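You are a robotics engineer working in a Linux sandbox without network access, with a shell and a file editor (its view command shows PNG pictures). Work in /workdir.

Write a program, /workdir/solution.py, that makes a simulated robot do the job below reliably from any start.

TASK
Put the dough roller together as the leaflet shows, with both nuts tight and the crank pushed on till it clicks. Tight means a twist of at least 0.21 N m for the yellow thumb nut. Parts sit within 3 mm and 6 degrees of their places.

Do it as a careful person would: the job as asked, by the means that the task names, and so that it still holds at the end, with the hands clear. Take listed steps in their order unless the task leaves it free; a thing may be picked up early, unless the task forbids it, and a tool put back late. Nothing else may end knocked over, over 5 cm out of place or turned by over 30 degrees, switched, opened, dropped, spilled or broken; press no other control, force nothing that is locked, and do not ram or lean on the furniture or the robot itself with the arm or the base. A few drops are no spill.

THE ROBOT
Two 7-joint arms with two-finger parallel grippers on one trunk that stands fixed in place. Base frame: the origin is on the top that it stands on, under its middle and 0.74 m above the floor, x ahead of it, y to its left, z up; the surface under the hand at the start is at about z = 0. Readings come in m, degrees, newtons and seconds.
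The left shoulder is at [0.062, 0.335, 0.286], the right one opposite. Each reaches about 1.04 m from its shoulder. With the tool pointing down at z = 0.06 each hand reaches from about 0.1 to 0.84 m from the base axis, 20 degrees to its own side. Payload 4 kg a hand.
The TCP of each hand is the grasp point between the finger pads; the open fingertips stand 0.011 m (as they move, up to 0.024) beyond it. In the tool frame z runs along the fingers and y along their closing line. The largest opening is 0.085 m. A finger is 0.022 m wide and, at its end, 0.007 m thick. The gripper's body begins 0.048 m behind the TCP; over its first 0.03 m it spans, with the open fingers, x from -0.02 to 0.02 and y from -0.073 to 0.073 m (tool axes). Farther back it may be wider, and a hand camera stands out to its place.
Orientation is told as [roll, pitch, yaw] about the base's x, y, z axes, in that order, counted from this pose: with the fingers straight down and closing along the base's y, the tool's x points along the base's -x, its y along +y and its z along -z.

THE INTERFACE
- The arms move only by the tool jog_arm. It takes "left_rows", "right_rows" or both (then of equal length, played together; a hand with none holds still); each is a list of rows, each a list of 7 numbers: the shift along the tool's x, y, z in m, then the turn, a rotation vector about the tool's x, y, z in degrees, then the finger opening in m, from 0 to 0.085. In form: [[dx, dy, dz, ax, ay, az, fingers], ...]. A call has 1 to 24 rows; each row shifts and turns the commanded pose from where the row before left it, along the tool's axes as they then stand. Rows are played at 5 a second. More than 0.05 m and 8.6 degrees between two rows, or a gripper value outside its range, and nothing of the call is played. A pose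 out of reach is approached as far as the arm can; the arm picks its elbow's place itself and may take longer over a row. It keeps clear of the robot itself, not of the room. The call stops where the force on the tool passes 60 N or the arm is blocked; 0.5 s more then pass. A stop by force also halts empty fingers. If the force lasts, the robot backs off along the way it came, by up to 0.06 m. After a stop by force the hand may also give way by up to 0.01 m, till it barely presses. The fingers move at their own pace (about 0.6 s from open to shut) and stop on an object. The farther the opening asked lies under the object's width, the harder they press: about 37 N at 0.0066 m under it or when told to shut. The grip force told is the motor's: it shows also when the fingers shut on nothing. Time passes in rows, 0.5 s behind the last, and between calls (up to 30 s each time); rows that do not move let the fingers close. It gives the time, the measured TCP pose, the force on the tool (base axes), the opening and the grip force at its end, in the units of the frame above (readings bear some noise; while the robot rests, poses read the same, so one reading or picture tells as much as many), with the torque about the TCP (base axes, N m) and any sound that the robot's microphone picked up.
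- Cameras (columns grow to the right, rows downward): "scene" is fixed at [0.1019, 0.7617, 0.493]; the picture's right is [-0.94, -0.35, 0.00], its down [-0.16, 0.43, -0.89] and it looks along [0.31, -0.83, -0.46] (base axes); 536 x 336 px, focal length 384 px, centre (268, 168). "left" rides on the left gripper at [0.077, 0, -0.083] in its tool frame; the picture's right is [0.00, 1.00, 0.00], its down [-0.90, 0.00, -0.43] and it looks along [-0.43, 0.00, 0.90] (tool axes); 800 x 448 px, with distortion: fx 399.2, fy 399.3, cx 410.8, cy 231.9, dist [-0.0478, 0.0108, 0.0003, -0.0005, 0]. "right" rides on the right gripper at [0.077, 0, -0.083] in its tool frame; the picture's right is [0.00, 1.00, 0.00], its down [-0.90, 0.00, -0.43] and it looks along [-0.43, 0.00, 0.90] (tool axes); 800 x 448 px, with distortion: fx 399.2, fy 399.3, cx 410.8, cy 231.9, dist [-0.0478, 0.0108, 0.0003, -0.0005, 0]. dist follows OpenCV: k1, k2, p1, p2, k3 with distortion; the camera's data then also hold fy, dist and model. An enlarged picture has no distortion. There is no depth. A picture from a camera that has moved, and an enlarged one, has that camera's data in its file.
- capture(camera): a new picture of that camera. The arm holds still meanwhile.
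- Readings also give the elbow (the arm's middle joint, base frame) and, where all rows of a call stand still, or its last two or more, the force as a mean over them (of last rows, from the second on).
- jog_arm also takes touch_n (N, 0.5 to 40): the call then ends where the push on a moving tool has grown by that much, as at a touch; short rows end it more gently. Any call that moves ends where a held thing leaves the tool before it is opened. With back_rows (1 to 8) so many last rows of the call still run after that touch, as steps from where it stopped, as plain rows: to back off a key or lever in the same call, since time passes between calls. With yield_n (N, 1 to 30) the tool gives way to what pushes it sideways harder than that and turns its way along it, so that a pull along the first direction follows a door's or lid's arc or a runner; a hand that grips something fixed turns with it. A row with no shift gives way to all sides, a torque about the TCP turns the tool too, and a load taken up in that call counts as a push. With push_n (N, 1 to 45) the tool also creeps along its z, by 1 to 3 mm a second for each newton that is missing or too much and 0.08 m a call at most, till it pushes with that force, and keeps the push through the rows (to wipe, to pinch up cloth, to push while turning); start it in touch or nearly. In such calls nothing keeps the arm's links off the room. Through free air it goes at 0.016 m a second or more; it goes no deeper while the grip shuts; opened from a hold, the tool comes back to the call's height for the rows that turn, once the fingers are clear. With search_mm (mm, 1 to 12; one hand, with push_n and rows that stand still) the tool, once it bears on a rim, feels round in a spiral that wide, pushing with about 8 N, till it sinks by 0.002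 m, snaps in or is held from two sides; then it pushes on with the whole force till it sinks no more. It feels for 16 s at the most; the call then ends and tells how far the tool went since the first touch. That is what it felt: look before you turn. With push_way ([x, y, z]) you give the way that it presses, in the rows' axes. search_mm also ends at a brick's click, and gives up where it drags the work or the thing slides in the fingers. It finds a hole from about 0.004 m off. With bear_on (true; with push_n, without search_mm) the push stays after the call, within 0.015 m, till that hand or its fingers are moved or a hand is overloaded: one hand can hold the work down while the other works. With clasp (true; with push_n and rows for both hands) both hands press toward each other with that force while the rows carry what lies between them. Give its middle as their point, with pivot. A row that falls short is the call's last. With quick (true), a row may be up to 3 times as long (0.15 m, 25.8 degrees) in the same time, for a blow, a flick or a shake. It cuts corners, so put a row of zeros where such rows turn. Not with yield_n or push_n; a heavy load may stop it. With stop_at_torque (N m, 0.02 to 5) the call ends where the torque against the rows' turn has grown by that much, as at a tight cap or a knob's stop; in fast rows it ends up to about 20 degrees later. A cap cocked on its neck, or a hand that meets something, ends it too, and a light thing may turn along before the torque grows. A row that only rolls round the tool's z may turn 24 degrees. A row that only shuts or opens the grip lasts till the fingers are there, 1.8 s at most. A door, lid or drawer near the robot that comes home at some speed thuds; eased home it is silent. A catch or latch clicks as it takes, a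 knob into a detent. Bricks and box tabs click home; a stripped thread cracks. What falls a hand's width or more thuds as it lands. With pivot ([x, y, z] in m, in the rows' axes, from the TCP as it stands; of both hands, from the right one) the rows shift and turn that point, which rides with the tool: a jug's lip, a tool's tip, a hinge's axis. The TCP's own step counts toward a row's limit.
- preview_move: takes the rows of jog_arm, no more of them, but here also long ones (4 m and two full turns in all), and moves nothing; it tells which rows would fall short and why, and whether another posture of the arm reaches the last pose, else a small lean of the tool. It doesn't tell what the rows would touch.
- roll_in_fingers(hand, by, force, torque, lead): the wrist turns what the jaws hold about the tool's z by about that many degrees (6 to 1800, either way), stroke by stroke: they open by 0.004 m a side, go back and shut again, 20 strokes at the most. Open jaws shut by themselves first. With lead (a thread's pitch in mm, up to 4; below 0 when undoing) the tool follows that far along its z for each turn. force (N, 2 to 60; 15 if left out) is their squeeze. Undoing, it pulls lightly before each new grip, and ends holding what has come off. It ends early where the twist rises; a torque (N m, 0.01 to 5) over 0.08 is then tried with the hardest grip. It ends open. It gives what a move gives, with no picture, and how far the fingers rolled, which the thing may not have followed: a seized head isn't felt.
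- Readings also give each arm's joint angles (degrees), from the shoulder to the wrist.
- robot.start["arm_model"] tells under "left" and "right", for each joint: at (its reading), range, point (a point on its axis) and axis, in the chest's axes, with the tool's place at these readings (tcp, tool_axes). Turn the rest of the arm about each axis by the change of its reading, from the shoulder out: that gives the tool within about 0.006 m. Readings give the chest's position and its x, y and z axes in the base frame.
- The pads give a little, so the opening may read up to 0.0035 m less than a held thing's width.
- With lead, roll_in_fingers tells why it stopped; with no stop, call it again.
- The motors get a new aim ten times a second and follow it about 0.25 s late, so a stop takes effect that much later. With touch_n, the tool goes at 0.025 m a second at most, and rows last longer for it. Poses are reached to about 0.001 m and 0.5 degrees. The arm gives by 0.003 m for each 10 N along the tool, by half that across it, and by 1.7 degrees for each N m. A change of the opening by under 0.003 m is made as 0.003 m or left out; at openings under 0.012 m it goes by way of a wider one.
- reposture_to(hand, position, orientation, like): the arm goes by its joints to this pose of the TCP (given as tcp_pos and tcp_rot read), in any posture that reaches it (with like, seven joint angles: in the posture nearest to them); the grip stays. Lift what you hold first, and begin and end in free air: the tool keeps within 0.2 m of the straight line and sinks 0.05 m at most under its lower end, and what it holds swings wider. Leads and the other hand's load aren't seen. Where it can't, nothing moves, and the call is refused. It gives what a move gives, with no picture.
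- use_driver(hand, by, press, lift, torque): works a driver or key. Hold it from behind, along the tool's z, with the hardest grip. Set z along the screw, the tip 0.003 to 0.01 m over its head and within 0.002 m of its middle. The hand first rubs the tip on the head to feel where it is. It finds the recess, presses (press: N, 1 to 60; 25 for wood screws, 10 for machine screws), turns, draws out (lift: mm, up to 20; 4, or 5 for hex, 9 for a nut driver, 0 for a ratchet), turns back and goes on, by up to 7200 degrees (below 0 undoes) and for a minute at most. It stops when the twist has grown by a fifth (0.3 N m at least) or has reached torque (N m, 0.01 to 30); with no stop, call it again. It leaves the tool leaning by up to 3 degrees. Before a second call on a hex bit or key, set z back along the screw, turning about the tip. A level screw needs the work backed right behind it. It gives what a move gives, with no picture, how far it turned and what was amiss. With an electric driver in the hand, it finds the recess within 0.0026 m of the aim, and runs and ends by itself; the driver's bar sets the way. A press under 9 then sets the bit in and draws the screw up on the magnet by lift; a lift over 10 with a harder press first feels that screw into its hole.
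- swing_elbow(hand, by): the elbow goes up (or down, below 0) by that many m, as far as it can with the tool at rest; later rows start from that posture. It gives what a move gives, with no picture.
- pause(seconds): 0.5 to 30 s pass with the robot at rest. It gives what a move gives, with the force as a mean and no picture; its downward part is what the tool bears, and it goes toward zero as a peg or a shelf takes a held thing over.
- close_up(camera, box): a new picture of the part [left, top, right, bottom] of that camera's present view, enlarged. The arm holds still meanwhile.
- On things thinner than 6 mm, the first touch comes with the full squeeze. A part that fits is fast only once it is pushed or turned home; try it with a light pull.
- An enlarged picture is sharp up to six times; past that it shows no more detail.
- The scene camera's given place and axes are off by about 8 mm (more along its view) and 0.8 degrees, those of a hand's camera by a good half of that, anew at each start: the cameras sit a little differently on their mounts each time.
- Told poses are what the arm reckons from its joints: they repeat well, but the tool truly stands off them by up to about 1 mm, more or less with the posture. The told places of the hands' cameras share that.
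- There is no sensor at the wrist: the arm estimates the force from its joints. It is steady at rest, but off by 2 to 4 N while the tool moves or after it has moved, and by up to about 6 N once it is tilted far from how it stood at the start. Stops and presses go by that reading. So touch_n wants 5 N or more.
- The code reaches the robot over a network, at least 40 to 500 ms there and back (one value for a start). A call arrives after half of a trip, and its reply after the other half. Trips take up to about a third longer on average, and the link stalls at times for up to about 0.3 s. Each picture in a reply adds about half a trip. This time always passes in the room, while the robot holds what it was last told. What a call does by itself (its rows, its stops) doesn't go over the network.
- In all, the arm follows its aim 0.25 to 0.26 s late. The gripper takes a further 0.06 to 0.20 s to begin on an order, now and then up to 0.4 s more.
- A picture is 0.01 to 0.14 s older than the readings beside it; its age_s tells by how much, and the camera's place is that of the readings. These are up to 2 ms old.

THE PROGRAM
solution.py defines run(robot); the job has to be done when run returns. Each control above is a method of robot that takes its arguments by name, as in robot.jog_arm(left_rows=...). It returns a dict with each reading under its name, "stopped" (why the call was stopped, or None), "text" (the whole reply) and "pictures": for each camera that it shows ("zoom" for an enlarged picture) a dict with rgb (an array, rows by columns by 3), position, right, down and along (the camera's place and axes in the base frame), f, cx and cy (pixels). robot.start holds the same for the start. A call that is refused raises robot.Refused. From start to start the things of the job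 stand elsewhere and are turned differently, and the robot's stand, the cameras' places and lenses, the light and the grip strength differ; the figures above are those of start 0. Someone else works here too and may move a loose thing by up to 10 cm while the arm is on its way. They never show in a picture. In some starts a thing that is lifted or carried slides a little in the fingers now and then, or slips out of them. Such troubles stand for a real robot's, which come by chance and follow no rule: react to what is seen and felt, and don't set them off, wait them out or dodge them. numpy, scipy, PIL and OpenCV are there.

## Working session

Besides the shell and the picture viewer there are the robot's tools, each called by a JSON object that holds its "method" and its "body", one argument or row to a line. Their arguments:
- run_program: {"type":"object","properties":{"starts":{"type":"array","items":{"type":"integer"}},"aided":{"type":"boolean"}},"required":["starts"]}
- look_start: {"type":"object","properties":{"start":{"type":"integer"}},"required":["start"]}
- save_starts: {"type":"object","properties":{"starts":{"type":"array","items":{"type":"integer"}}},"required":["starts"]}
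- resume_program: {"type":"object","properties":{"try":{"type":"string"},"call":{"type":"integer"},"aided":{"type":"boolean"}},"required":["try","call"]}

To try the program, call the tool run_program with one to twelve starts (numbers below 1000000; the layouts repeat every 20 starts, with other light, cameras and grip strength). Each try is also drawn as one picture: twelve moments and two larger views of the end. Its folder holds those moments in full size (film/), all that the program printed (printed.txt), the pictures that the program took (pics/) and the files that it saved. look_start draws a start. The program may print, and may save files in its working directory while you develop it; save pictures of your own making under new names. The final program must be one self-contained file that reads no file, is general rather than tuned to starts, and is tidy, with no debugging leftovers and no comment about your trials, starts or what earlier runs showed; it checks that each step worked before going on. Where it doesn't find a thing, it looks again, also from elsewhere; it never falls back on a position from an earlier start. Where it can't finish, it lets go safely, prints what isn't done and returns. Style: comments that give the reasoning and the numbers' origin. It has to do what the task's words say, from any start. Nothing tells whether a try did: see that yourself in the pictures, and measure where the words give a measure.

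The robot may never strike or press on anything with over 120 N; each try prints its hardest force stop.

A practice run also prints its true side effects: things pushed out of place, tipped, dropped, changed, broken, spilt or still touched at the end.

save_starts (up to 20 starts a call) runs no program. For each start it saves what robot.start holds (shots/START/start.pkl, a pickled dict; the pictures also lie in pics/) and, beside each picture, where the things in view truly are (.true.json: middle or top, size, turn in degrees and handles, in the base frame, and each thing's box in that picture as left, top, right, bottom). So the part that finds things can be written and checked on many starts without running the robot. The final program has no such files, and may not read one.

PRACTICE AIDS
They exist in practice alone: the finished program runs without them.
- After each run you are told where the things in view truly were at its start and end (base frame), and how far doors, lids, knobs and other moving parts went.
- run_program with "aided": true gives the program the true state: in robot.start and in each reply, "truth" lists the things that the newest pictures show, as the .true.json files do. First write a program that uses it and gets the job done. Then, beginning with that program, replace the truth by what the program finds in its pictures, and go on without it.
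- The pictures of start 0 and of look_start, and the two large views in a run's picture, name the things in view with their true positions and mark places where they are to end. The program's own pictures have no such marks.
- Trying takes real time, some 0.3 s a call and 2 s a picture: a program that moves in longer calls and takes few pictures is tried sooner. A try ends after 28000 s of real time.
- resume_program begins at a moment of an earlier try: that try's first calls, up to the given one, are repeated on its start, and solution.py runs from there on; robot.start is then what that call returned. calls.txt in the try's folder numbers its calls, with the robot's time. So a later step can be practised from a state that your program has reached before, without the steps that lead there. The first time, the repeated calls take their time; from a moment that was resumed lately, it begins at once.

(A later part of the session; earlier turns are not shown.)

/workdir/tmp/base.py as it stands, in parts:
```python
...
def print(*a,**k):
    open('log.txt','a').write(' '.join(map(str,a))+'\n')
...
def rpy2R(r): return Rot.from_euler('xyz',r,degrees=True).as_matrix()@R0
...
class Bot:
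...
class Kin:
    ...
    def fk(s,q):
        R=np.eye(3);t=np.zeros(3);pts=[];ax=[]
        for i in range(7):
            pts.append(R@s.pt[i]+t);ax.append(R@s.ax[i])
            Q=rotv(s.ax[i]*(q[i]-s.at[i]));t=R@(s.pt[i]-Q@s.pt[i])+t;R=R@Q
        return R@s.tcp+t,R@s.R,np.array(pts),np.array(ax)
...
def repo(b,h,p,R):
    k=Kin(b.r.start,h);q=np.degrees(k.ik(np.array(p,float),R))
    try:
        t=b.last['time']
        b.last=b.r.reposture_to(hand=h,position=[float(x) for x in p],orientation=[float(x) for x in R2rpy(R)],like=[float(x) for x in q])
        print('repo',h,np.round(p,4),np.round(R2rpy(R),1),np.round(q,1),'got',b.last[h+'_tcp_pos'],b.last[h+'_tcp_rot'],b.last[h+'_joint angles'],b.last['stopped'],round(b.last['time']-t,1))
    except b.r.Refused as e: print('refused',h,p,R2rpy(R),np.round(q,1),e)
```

View /workdir/tmp/a.png

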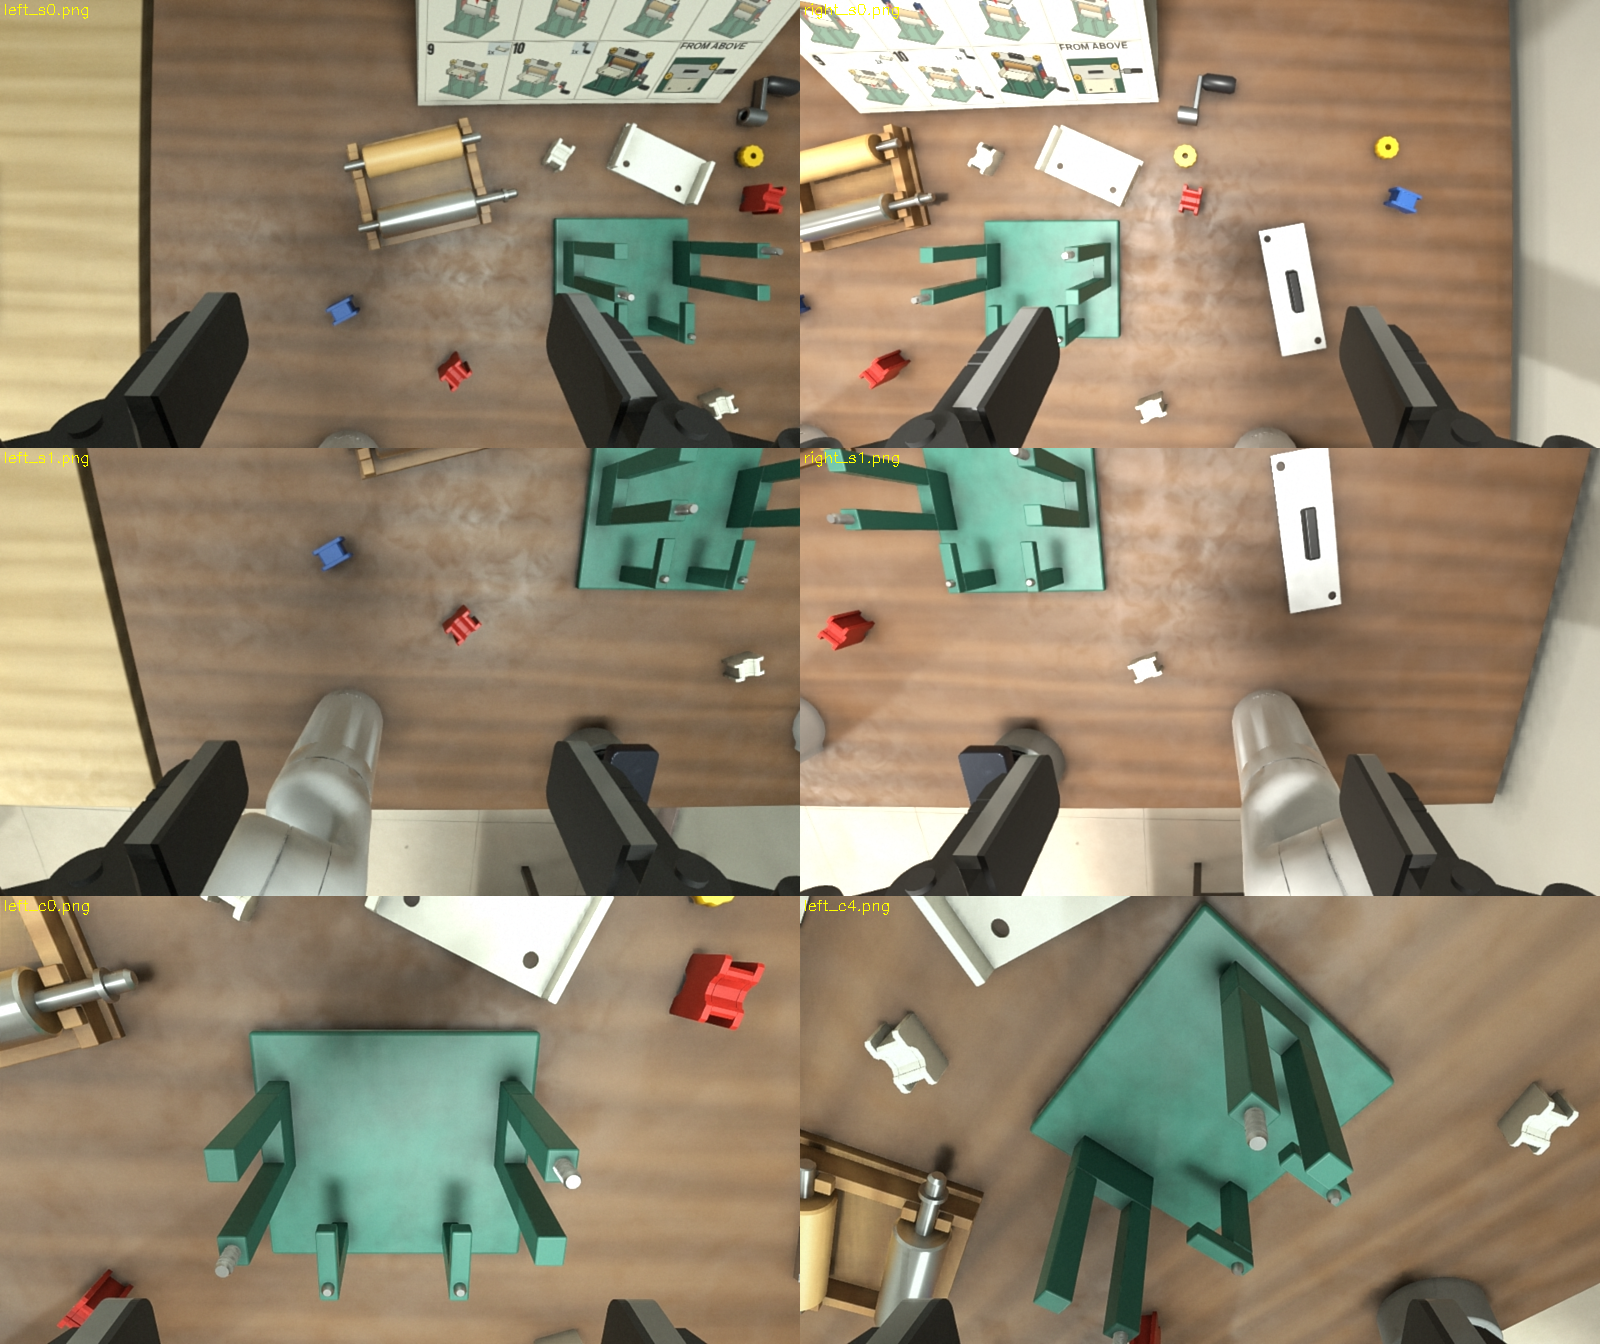

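```bash
cd /workdir && python3 - <<'E'
import pickle,numpy as np
np.set_printoptions(precision=4,suppress=True,linewidth=200)
for s in range(20):
    d=pickle.load(open(f'shots/{s}/start.pkl','rb'))
    print(s,d['left_tcp_pos'],np.round(d['left_joint angles']).astype(int),d['right_tcp_pos'],np.round(d['right_joint angles']).astype(int),d['chest position'])
import sys;sys.path.insert(0,'tmp')
import base
for h in('left','right'):
    k=base.Kin(d,h);p,R,pts,ax=k.fk(np.zeros(7));print(p,R,pts,ax,sep='\n')
E
cat > solution.py <<E
$(cat tmp/base.py)
def J(b,h): return np.round(b.last[h+'_joint angles']).astype(int), b.last[h+'_elbow'], b.last['time']
def run(robot):
    b=Bot(robot)
    park={'left':[0.30,0.46,0.40],'right':[0.30,-0.46,0.40]}
    for h in('left','right'): repo(b,h,park[h],rpy2R([0,0,180]))
    for h,s in(('left',1),('right',-1)):
      for P in ([0.33,s*0.0,0.42],[0.33,s*0.3,0.42]):
        for yaw in (180,110,250,60,300):
            repo(b,h,P,rpy2R([0,0,yaw]))
            if abs(b.last[h+'_joint angles'][6])>165: continue
            print('#',h,P,yaw,*J(b,h))
            b.last=robot.jog_arm(**{h+'_rows':[[0,0,0,0,0,0,.085]]*10});print('#  still',*J(b,h))
            b.last=robot.jog_arm(**{h+'_rows':[[0,0,.002,0,0,0,.085]]*15});print('#  slow',*J(b,h))
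            b.last=robot.jog_arm(**{h+'_rows':[[0,0,.04,0,0,0,.085]]*4});print('#  down',*J(b,h))
            b.last=robot.jog_arm(**{h+'_rows':[[0,0,-.038,0,0,0,.085]]*5});print('#  up',*J(b,h))
      repo(b,h,park[h],rpy2R([0,0,180]))
    print(robot.preview_move(left_rows=[[0,0,.1,0,0,0,.085]])['text'])
    print(robot.preview_move(left_rows=[[-.2,.1,.3,0,0,0,.085]]))
    print(b.last['text'])
E
```

```text
0 [0.369, 0.0721, 0.3339] [ 23  14 -22  86   5  80 135] [0.4663, -0.2788, 0.361] [-36  26 -69  80  24  90 149] [0.0001, 0.0, 0.2859]
1 [0.5374, 0.0802, 0.32] [ 13  35 -30  59  17  89 141] [0.403, -0.4284, 0.3023] [  48   23   89  101  -23   80 -134] [-0.0, -0.0001, 0.2858]
2 [0.4059, 0.2174, 0.3257] [ -5   9 -27  94   4  78 157] [0.4243, -0.177, 0.3124] [-12  18 -46  90  13  78 144] [0.0, -0.0, 0.2858]
3 [0.4518, 0.3019, 0.3373] [-32  17 -48  87  12  82 163] [0.3728, -0.0517, 0.3555] [ 35  15  -9  80   2  85 136] [-0.0, -0.0002, 0.2857]
4 [0.4491, 0.3895, 0.3086] [118 -46  78  94  45  96 141] [0.4565, -0.0574, 0.2619] [ 21  27 -22  82  10  73 137] [-0.0001, -0.0, 0.2858]
5 [0.361, 0.1052, 0.362] [ 19  10 -22  86   4  84 140] [0.4109, -0.2067, 0.3608] [-32  21 -73  86  20  88 140] [0.0003, -0.0001, 0.2858]
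6 [0.43, 0.3331, 0.3674] [126 -46  68  88  44 107 130] [0.3742, -0.0444, 0.3164] [ 36  16  -9  85   2  78 135] [-0.0, -0.0002, 0.2856]
7 [0.4877, 0.4256, 0.317] [  12   19   35   84  -11   80 -156] [0.4531, -0.0764, 0.3114] [ 29  22  -5  78   2  80 146] [0.0001, -0.0001, 0.2859]
8 [0.4505, 0.0913, 0.2988] [ 13  24 -28  81  11  78 139] [0.4547, -0.299, 0.2892] [-45  39 -88  93  39  86 135] [0.0001, -0.0001, 0.2858]
9 [0.3953, 0.4703, 0.3368] [   0    7   26   94   -3   80 -153] [0.3743, 0.0367, 0.2972] [ 52  24   4  77  -2  79 132] [-0.0001, -0.0, 0.2857]
10 [0.4604, 0.2885, 0.3125] [-40  28 -71  89  27  83 147] [0.4354, -0.1512, 0.3164] [ -4  19 -40  86  13  79 142] [0.0001, -0.0001, 0.2859]
11 [0.4585, 0.0371, 0.3703] [ 31  26  -9  62   4  93 141] [0.4276, -0.3359, 0.3266] [120 -40  77  96  39  94 136] [0.0, -0.0001, 0.286]
12 [0.536, 0.0913, 0.2615] [ 11  36 -30  70  18  79 141] [0.4304, -0.3318, 0.3241] [122 -42  77  95  40  94 135] [-0.0001, 0.0001, 0.2858]
13 [0.5387, 0.3127, 0.2741] [-35  44 -76  79  43  88 143] [0.3693, -0.0723, 0.3688] [ 29  13 -14  81   3  87 137] [-0.0001, -0.0, 0.2859]
14 [0.4557, 0.0635, 0.3709] [ 24  24 -16  66   7  91 141] [0.4525, -0.3013, 0.2997] [-46  38 -88  92  38  87 137] [-0.0001, 0.0, 0.2858]
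15 [0.4397, 0.4903, 0.277] [   9   18   43   95  -13   72 -143] [0.3754, -0.0199, 0.3225] [ 42  18  -3  81   1  80 135] [-0.0, 0.0, 0.2858]
16 [0.4725, 0.2675, 0.3558] [-30  24 -60  79  21  88 152] [0.4534, -0.0769, 0.3213] [ 18  24 -23  76   9  82 139] [0.0002, -0.0001, 0.2858]
17 [0.4657, 0.2802, 0.297] [-37  28 -68  90  26  80 147] [0.4512, -0.0878, 0.3083] [ 17  23 -22  79   9  79 141] [-0.0001, 0.0002, 0.2858]
18 [0.4055, 0.217, 0.3056] [-14  12 -39  97   8  74 154] [0.4341, -0.1515, 0.2974] [ -4  20 -40  89  13  76 142] [-0.0001, -0.0001, 0.2858]
19 [0.4247, 0.1758, 0.3599] [ -4  14 -35  83   8  85 149] [0.4722, -0.2693, 0.3101] [-37  33 -76  86  32  85 141] [0.0001, 0.0001, 0.2858]
[0.0599 0.3287 1.3305]
[[-1.      0.0001 -0.0001]
 [-0.0001 -1.      0.    ]
 [-0.0001  0.      1.    ]]
[[0.0601 0.3301 0.1575]
 [0.0601 0.3355 0.2858]
 [0.0601 0.3418 0.4963]
 [0.06   0.3355 0.7066]
 [0.06   0.3291 0.915 ]
 [0.06   0.3289 1.021 ]
 [0.06   0.3287 1.1884]]
[[ 0.      0.     -1.    ]
 [-0.0001  1.      0.    ]
 [-0.0001  0.      1.    ]
 [-0.0001  1.      0.    ]
 [-0.0002  0.      1.    ]
 [-0.      1.      0.    ]
 [-0.0001  0.      1.    ]]
[ 0.06   -0.3286  1.3305]
[[-1.     -0.0001 -0.0001]
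 [ 0.0001 -1.     -0.0001]
 [-0.0001 -0.0001  1.    ]]
[[ 0.0601 -0.3299  0.1575]
 [ 0.0601 -0.3353  0.2858]
 [ 0.0601 -0.3416  0.4962]
 [ 0.06   -0.3352  0.7066]
 [ 0.06   -0.3289  0.9151]
 [ 0.06   -0.3287  1.021 ]
 [ 0.06   -0.3285  1.1885]]
[[ 0.      0.      1.    ]
 [-0.      1.      0.    ]
 [-0.      0.     -1.    ]
 [-0.      1.      0.    ]
 [-0.0001  0.0001 -1.    ]
 [ 0.0001  1.      0.0001]
 [ 0.0001  0.0001 -1.    ]]
```

{"method": "run_program", "body": {
  "starts": [0],
  "aided": true
}}

```text
start 0: the program ran to its end; ended at 356 s after 98 calls; force stops 0; side effects: none; picture: runs/008_start0/film.png
truly, at the start (base frame, m): white bearing block middle [0.478, 0.048, 0.013], turned 60.0 degrees; white bearing block middle [0.141, -0.175, 0.013], turned 20.0 degrees; red bearing block middle [0.195, 0.188, 0.021], turned -136.0 degrees; red bearing block middle [0.42, -0.23, 0.021], turned -102.0 degrees; blue bearing block middle [0.274, 0.334, 0.015], turned 27.0 degrees; blue bearing block middle [0.419, -0.515, 0.015], turned 158.0 degrees; steel roller middle [0.403, 0.21, 0.034], turned 13.0 degrees; wooden roller middle [0.478, 0.242, 0.034], turned 13.0 degrees; top plate middle [0.298, -0.367, 0.015], turned 10.0 degrees; feed table middle [0.469, -0.094, 0.013], turned -115.0 degrees; crank middle [0.556, -0.252, 0.012], turned -9.0 degrees; yellow thumb nut middle [0.491, -0.495, 0.009], turned 108.0 degrees; yellow thumb nut middle [0.48, -0.222, 0.009], turned -86.0 degrees; dough roller frame middle [0.315, -0.04, 0.084], turned -90.0 degrees; roller rest middle [0.439, 0.233, 0.018], turned -77.0 degrees; leaflet middle [0.648, 0.027, 0.133], turned -89.0 degrees
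truly, at the end (base frame, m): white bearing block middle [0.478, 0.048, 0.013], turned 60.0 degrees; white bearing block middle [0.141, -0.175, 0.013], turned 20.0 degrees; red bearing block middle [0.195, 0.188, 0.021], turned -136.0 degrees; red bearing block middle [0.42, -0.23, 0.021], turned -102.0 degrees; blue bearing block middle [0.274, 0.334, 0.015], turned 27.0 degrees; blue bearing block middle [0.419, -0.515, 0.015], turned 158.0 degrees; steel roller middle [0.403, 0.21, 0.034], turned 13.0 degrees; wooden roller middle [0.478, 0.242, 0.034], turned 13.0 degrees; top plate middle [0.298, -0.367, 0.015], turned 10.0 degrees; feed table middle [0.469, -0.094, 0.013], turned -115.0 degrees; crank middle [0.556, -0.252, 0.012], turned -9.0 degrees; yellow thumb nut middle [0.491, -0.495, 0.009], turned 108.0 degrees; yellow thumb nut middle [0.48, -0.222, 0.009], turned -86.0 degrees
```

```bash
cd /workdir; grep -v '^repo' runs/008_start0/log.txt | grep -v -E 'still|slow' | cut -c1-600; grep -E 'still|slow' runs/008_start0/log.txt | sed -n 5,12p;  grep -E '^(repo|refused)' runs/008_start0/log.txt | cut -c1-250| head -12
```

```text
# left [0.33, 0.0, 0.42] 180 [ 48  16  -3  67   1  97 -51] [0.1409, 0.247, 0.69] 17.7
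#  down [ 50  20  -1  96   0  64 -51] [0.1591, 0.2222, 0.68] 25.3
#  up [ 50  16  -1  67   0  97 -51] [0.1381, 0.247, 0.6911] 26.9
# left [0.33, 0.0, 0.42] 110 [48 16 -4 67  1 97 19] [0.1409, 0.2478, 0.69] 31.2
#  down [49 20 -2 96  1 64 19] [0.1601, 0.223, 0.68] 38.8
#  up [48 16 -3 67  1 97 19] [0.1398, 0.2489, 0.691] 40.4
# left [0.33, 0.0, 0.42] 250 [  52   16    3   68   -1   97 -120] [0.1331, 0.2439, 0.6909] 48.2
#  down [  50   20    0   97    0   63 -121] [0.1569, 0.222, 0.6809] 55.9
#  up [  50   16    0   67    0   97 -121] [0.1361, 0.2462, 0.6909] 57.5
# left [0.33, 0.0, 0.42] 60 [48 16 -4 67  1 97 68] [0.141, 0.2479, 0.6909] 67.8
#  down [48 20 -3 96  1 63 68] [0.161, 0.2251, 0.681] 75.4
#  up [48 16 -4 67  1 97 68] [0.1401, 0.2499, 0.6912] 77.0
# left [0.33, 0.3, 0.42] 180 [ 8 -6  2 91  0 95 -6] [0.0199, 0.3411, 0.7048] 98.8
#  down [  8   1   2 121   0  58  -6] [0.0658, 0.335, 0.7071] 106.5
#  up [ 8 -6  2 91  0 94 -6] [0.018, 0.3411, 0.7041] 108.1
# left [0.33, 0.3, 0.42] 110 [ 8 -6  1 91  0 94 64] [0.018, 0.3411, 0.7041] 112.4
#  down [  7   1   1 121   0  58  64] [0.0659, 0.3349, 0.7069] 120.0
#  up [ 8 -6  1 91  0 94 64] [0.0171, 0.341, 0.704] 121.6
# left [0.33, 0.3, 0.42] 250 [  2  -6  -3  91   0  94 -76] [0.0167, 0.3371, 0.7041] 129.4
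#  down [  2   1  -4 121   0  58 -76] [0.066, 0.335, 0.707] 136.9
#  up [  2  -6  -4  91   0  94 -75] [0.018, 0.3372, 0.704] 138.6
# left [0.33, 0.3, 0.42] 60 [ 10  -6   3  91   0  94 113] [0.0191, 0.3429, 0.704] 148.8
#  down [  9   1   3 121   0  58 114] [0.066, 0.3352, 0.707] 156.4
#  up [ 10  -6   3  91   0  94 113] [0.0172, 0.343, 0.704] 158.0
# left [0.33, 0.3, 0.42] 300 [   3   -6   -3   91    0   94 -125] [0.018, 0.3369, 0.7039] 170.9
#  down [   2    1   -4  121    0   58 -126] [0.0651, 0.3351, 0.7069] 178.4
#  up [   2   -6   -4   91    0   94 -125] [0.0159, 0.3371, 0.7039] 180.1
# right [0.33, -0.0, 0.42] 180 [ 50  16  -1  67   0  97 -51] [0.1382, -0.2461, 0.691] 193.3
#  down [ 49  20  -2  96   1  63 -51] [0.1591, -0.223, 0.68] 200.9
#  up [ 49  16  -2  67   1  97 -51] [0.138, -0.248, 0.6909] 202.5
# right [0.33, -0.0, 0.42] 110 [  52   16    1   67    0   97 -120] [0.1351, -0.244, 0.6909] 206.8
#  down [  51   20    1   97    0   63 -121] [0.1552, -0.221, 0.6812] 214.4
#  up [  51   16    1   67    0   97 -120] [0.1339, -0.246, 0.6911] 216.0
# right [0.33, -0.0, 0.42] 250 [50 16 -2 67  1 97 19] [0.138, -0.247, 0.6909] 223.8
#  down [48 20 -3 96  1 63 18] [0.161, -0.2241, 0.6801] 231.4
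#  up [48 16 -4 67  1 97 18] [0.141, -0.2488, 0.691] 233.0
# right [0.33, -0.0, 0.42] 300 [49 16 -2 67  1 97 69] [0.1381, -0.2469, 0.691] 256.1
#  down [48 20 -4 96  2 63 68] [0.1617, -0.226, 0.6811] 263.8
#  up [48 16 -3 67  1 97 69] [0.139, -0.249, 0.6911] 265.4
# right [0.33, -0.3, 0.42] 180 [ 7 -6  1 91  0 94 -6] [0.0179, -0.341, 0.7042] 270.0
#  down [  6   1   0 122   0  58  -6] [0.066, -0.3352, 0.707] 277.6
#  up [ 6 -6  0 91  0 94 -6] [0.016, -0.34, 0.704] 279.2
# right [0.33, -0.3, 0.42] 110 [  1  -6  -5  91   0  94 -75] [0.0169, -0.336, 0.7038] 283.5
#  down [  1   1  -6 121   0  58 -76] [0.0651, -0.3351, 0.7071] 291.1
#  up [  1  -6  -5  91   0  94 -75] [0.0161, -0.3357, 0.704] 292.7
# right [0.33, -0.3, 0.42] 250 [11 -6  4 92  0 94 63] [0.0181, -0.3441, 0.7042] 300.5
#  down [ 10   1   4 121   0  58  64] [0.067, -0.334, 0.7068] 308.1
#  up [10 -6  4 91  0 94 64] [0.019, -0.3429, 0.7041] 309.7
# right [0.33, -0.3, 0.42] 60 [   1   -6   -5   91    0   94 -125] [0.0181, -0.3359, 0.704] 320.0
#  down [   0    1   -6  121    0   58 -126] [0.0671, -0.335, 0.707] 327.6
#  up [   0   -6   -5   91    0   94 -125] [0.018, -0.335, 0.7036] 329.2
# right [0.33, -0.3, 0.42] 300 [ 11  -6   4  91   0  95 113] [0.02, -0.3429, 0.7051] 342.0
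#  down [ 10   1   4 121   0  58 114] [0.067, -0.3339, 0.707] 349.6
#  up [ 11  -6   4  91   0  94 113] [0.0201, -0.3429, 0.7038] 351.1
every row is in reach
{'stopped': None, 'text': 'left hand would fall short: row 1 (row 1: joint 4 at its end (1 is at the shoulder); short by 0.111 m and 0.0 degrees; no clear posture reaches the last pose from here)', 'left hand would fall short': 'row 1 (row 1: joint 4 at its end (1 is at the shoulder); short by 0.111 m and 0.0 degrees; no clear posture reaches the last pose from here)', 'truth': [{'name': 'white bearing block', 'centre': [0.478, 0.048, 0.013], 'size': [0.023, 0.036, 0.027], 'yaw': 60.0, 'tilt': 0, 'foot_top_z': [0.0, 0.027]}, {'name': 'white bearing block', 'centre': [0.141, -0.175, 0.013], 'si
time: 356.2
left_tcp_pos: [0.3005, 0.4601, 0.4005]
left_tcp_rot: [0.2, -0.1, 179.8]
left_contact_force: [1.0, -0.5, -0.2]
left_moment: [-0.02, 0.05, 0.03]
left_grip_width: 0.0852
left_grip_force: 0.1
left_joint angles: [-26.3, -5.5, 2.1, 94.6, 0.1, 91.1, 28.6]
left_elbow: [0.0221, 0.317, 0.7049]
right_tcp_pos: [0.2999, -0.4598, 0.3999]
right_tcp_rot: [-0.2, 0.1, -179.8]
right_contact_force: [-0.4, -0.8, 2.3]
right_moment: [0.2, -0.08, 0.15]
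right_grip_width: 0.0852
right_grip_force: 0.1
right_joint angles: [-27.5, -5.7, 1.2, 94.8, -0.1, 90.9, 29.0]
right_elbow: [0.02, -0.3151, 0.704]
chest position: [0.0001, 0.0, 0.2859]
chest axes: [[1.0, 0.0, 0.0], [0.0, 1.0, 0.0], [0.0, 0.0, 1.0]]
#  still [  52   16    3   68   -1   97 -120] [0.134, 0.244, 0.6909] 50.8
#  slow [  52   15    2   73   -1   91 -120] [0.1331, 0.2451, 0.6922] 54.4
#  still [48 16 -4 67  1 97 68] [0.141, 0.2479, 0.6909] 70.4
#  slow [48 16 -4 73  1 92 68] [0.14, 0.2501, 0.6912] 74.0
#  still [ 8 -6  2 91  0 95 -6] [0.0199, 0.3411, 0.7048] 101.4
#  slow [ 8 -6  2 97  0 89 -6] [0.0188, 0.3411, 0.7041] 105.0
#  still [ 8 -6  1 91  0 94 63] [0.018, 0.3411, 0.7041] 115.0
#  slow [ 8 -6  1 97  0 89 64] [0.018, 0.3411, 0.7041] 118.6
repo left [0.3  0.46 0.4 ] [  0.   0. 180.] [-28.7  -5.7   0.   94.8   0.   90.9  28.7] got [0.2999, 0.46, 0.3995] [0.1, 0.0, 180.0] [-25.2, -5.7, 3.2, 94.9, 0.3, 90.9, 28.3] None 6.1
repo right [ 0.3  -0.46  0.4 ] [  0.   0. 180.] [-28.7  -5.6   0.   94.8  -0.   90.9  28.7] got [0.2999, -0.4599, 0.3994] [0.0, -0.2, -179.8] [-31.6, -5.5, -2.7, 94.7, -0.1, 91.0, 29.2] None 6.8
repo left [0.33 0.   0.42] [  0.   0. 180.] [ 50.5  15.8   0.   67.2   0.   97.1 -50.5] got [0.3299, -0.0004, 0.4203] [-0.1, -0.1, 180.0] [48.4, 16.0, -3.1, 66.8, 0.8, 97.3, -51.3] None 4.8
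repo left [0.33 0.   0.42] [  0.   0. 110.] [50.6 15.8  0.  67.2  0.  97.1 19.4] got [0.3303, 0.0003, 0.4196] [0.1, -0.1, 109.9] [48.0, 16.0, -3.5, 67.0, 0.9, 97.2, 18.8] None 4.3
repo left [0.33 0.   0.42] [   0.    0. -110.] [  50.5   15.8    0.    67.2    0.    97.1 -120.5] got [0.3299, -0.0001, 0.4197] [0.1, -0.1, -110.0] [52.3, 15.6, 2.6, 67.5, -0.8, 96.8, -119.9] None 7.8
repo left [0.33 0.   0.42] [ 0.  0. 60.] [50.6 15.8  0.  67.2  0.  97.1 69.5] got [0.3304, -0.0001, 0.42] [-0.1, 0.0, 60.1] [48.0, 15.9, -3.8, 67.1, 1.1, 97.0, 68.5] None 10.3
repo left [0.33 0.   0.42] [  0.   0. -60.] [  50.5   15.8    0.    67.2    0.    97.1 -170.5] got [0.33, -0.0001, 0.4198] [0.1, -0.1, -60.1] [50.7, 15.7, 0.2, 67.3, 0.0, 96.9, -170.4] None 12.8
repo left [0.33 0.3  0.42] [  0.   0. 180.] [ 6.1 -5.7  0.  91.2  0.  94.5 -6.1] got [0.3298, 0.3002, 0.4199] [0.3, -0.2, -179.8] [8.5, -5.7, 2.4, 91.1, 0.0, 94.7, -6.3] None 9.0
repo left [0.33 0.3  0.42] [  0.   0. 110.] [ 6.1 -5.7  0.  91.2  0.  94.5 63.9] got [0.3298, 0.2996, 0.4197] [-0.1, 0.1, 110.2] [7.7, -5.9, 1.4, 91.3, 0.1, 94.4, 63.5] None 4.3
repo left [0.33 0.3  0.42] [   0.    0. -110.] [  6.1  -5.7   0.   91.2   0.   94.5 -76.1] got [0.3295, 0.2997, 0.4206] [0.3, 0.0, -110.1] [2.2, -5.8, -3.3, 91.1, -0.4, 94.4, -75.5] None 7.8
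repo left [0.33 0.3  0.42] [ 0.  0. 60.] [  6.1  -5.7   0.   91.2   0.   94.5 113.9] got [0.3302, 0.3001, 0.4201] [-0.1, -0.1, 60.1] [10.0, -5.9, 3.3, 91.3, 0.4, 94.4, 113.3] None 10.2
repo left [0.33 0.3  0.42] [  0.   0. -60.] [   6.1   -5.7    0.    91.2    0.    94.5 -126. ] got [0.3299, 0.3002, 0.4199] [0.2, 0.0, -60.2] [2.8, -5.8, -2.9, 91.2, -0.2, 94.4, -125.4] None 12.9
```

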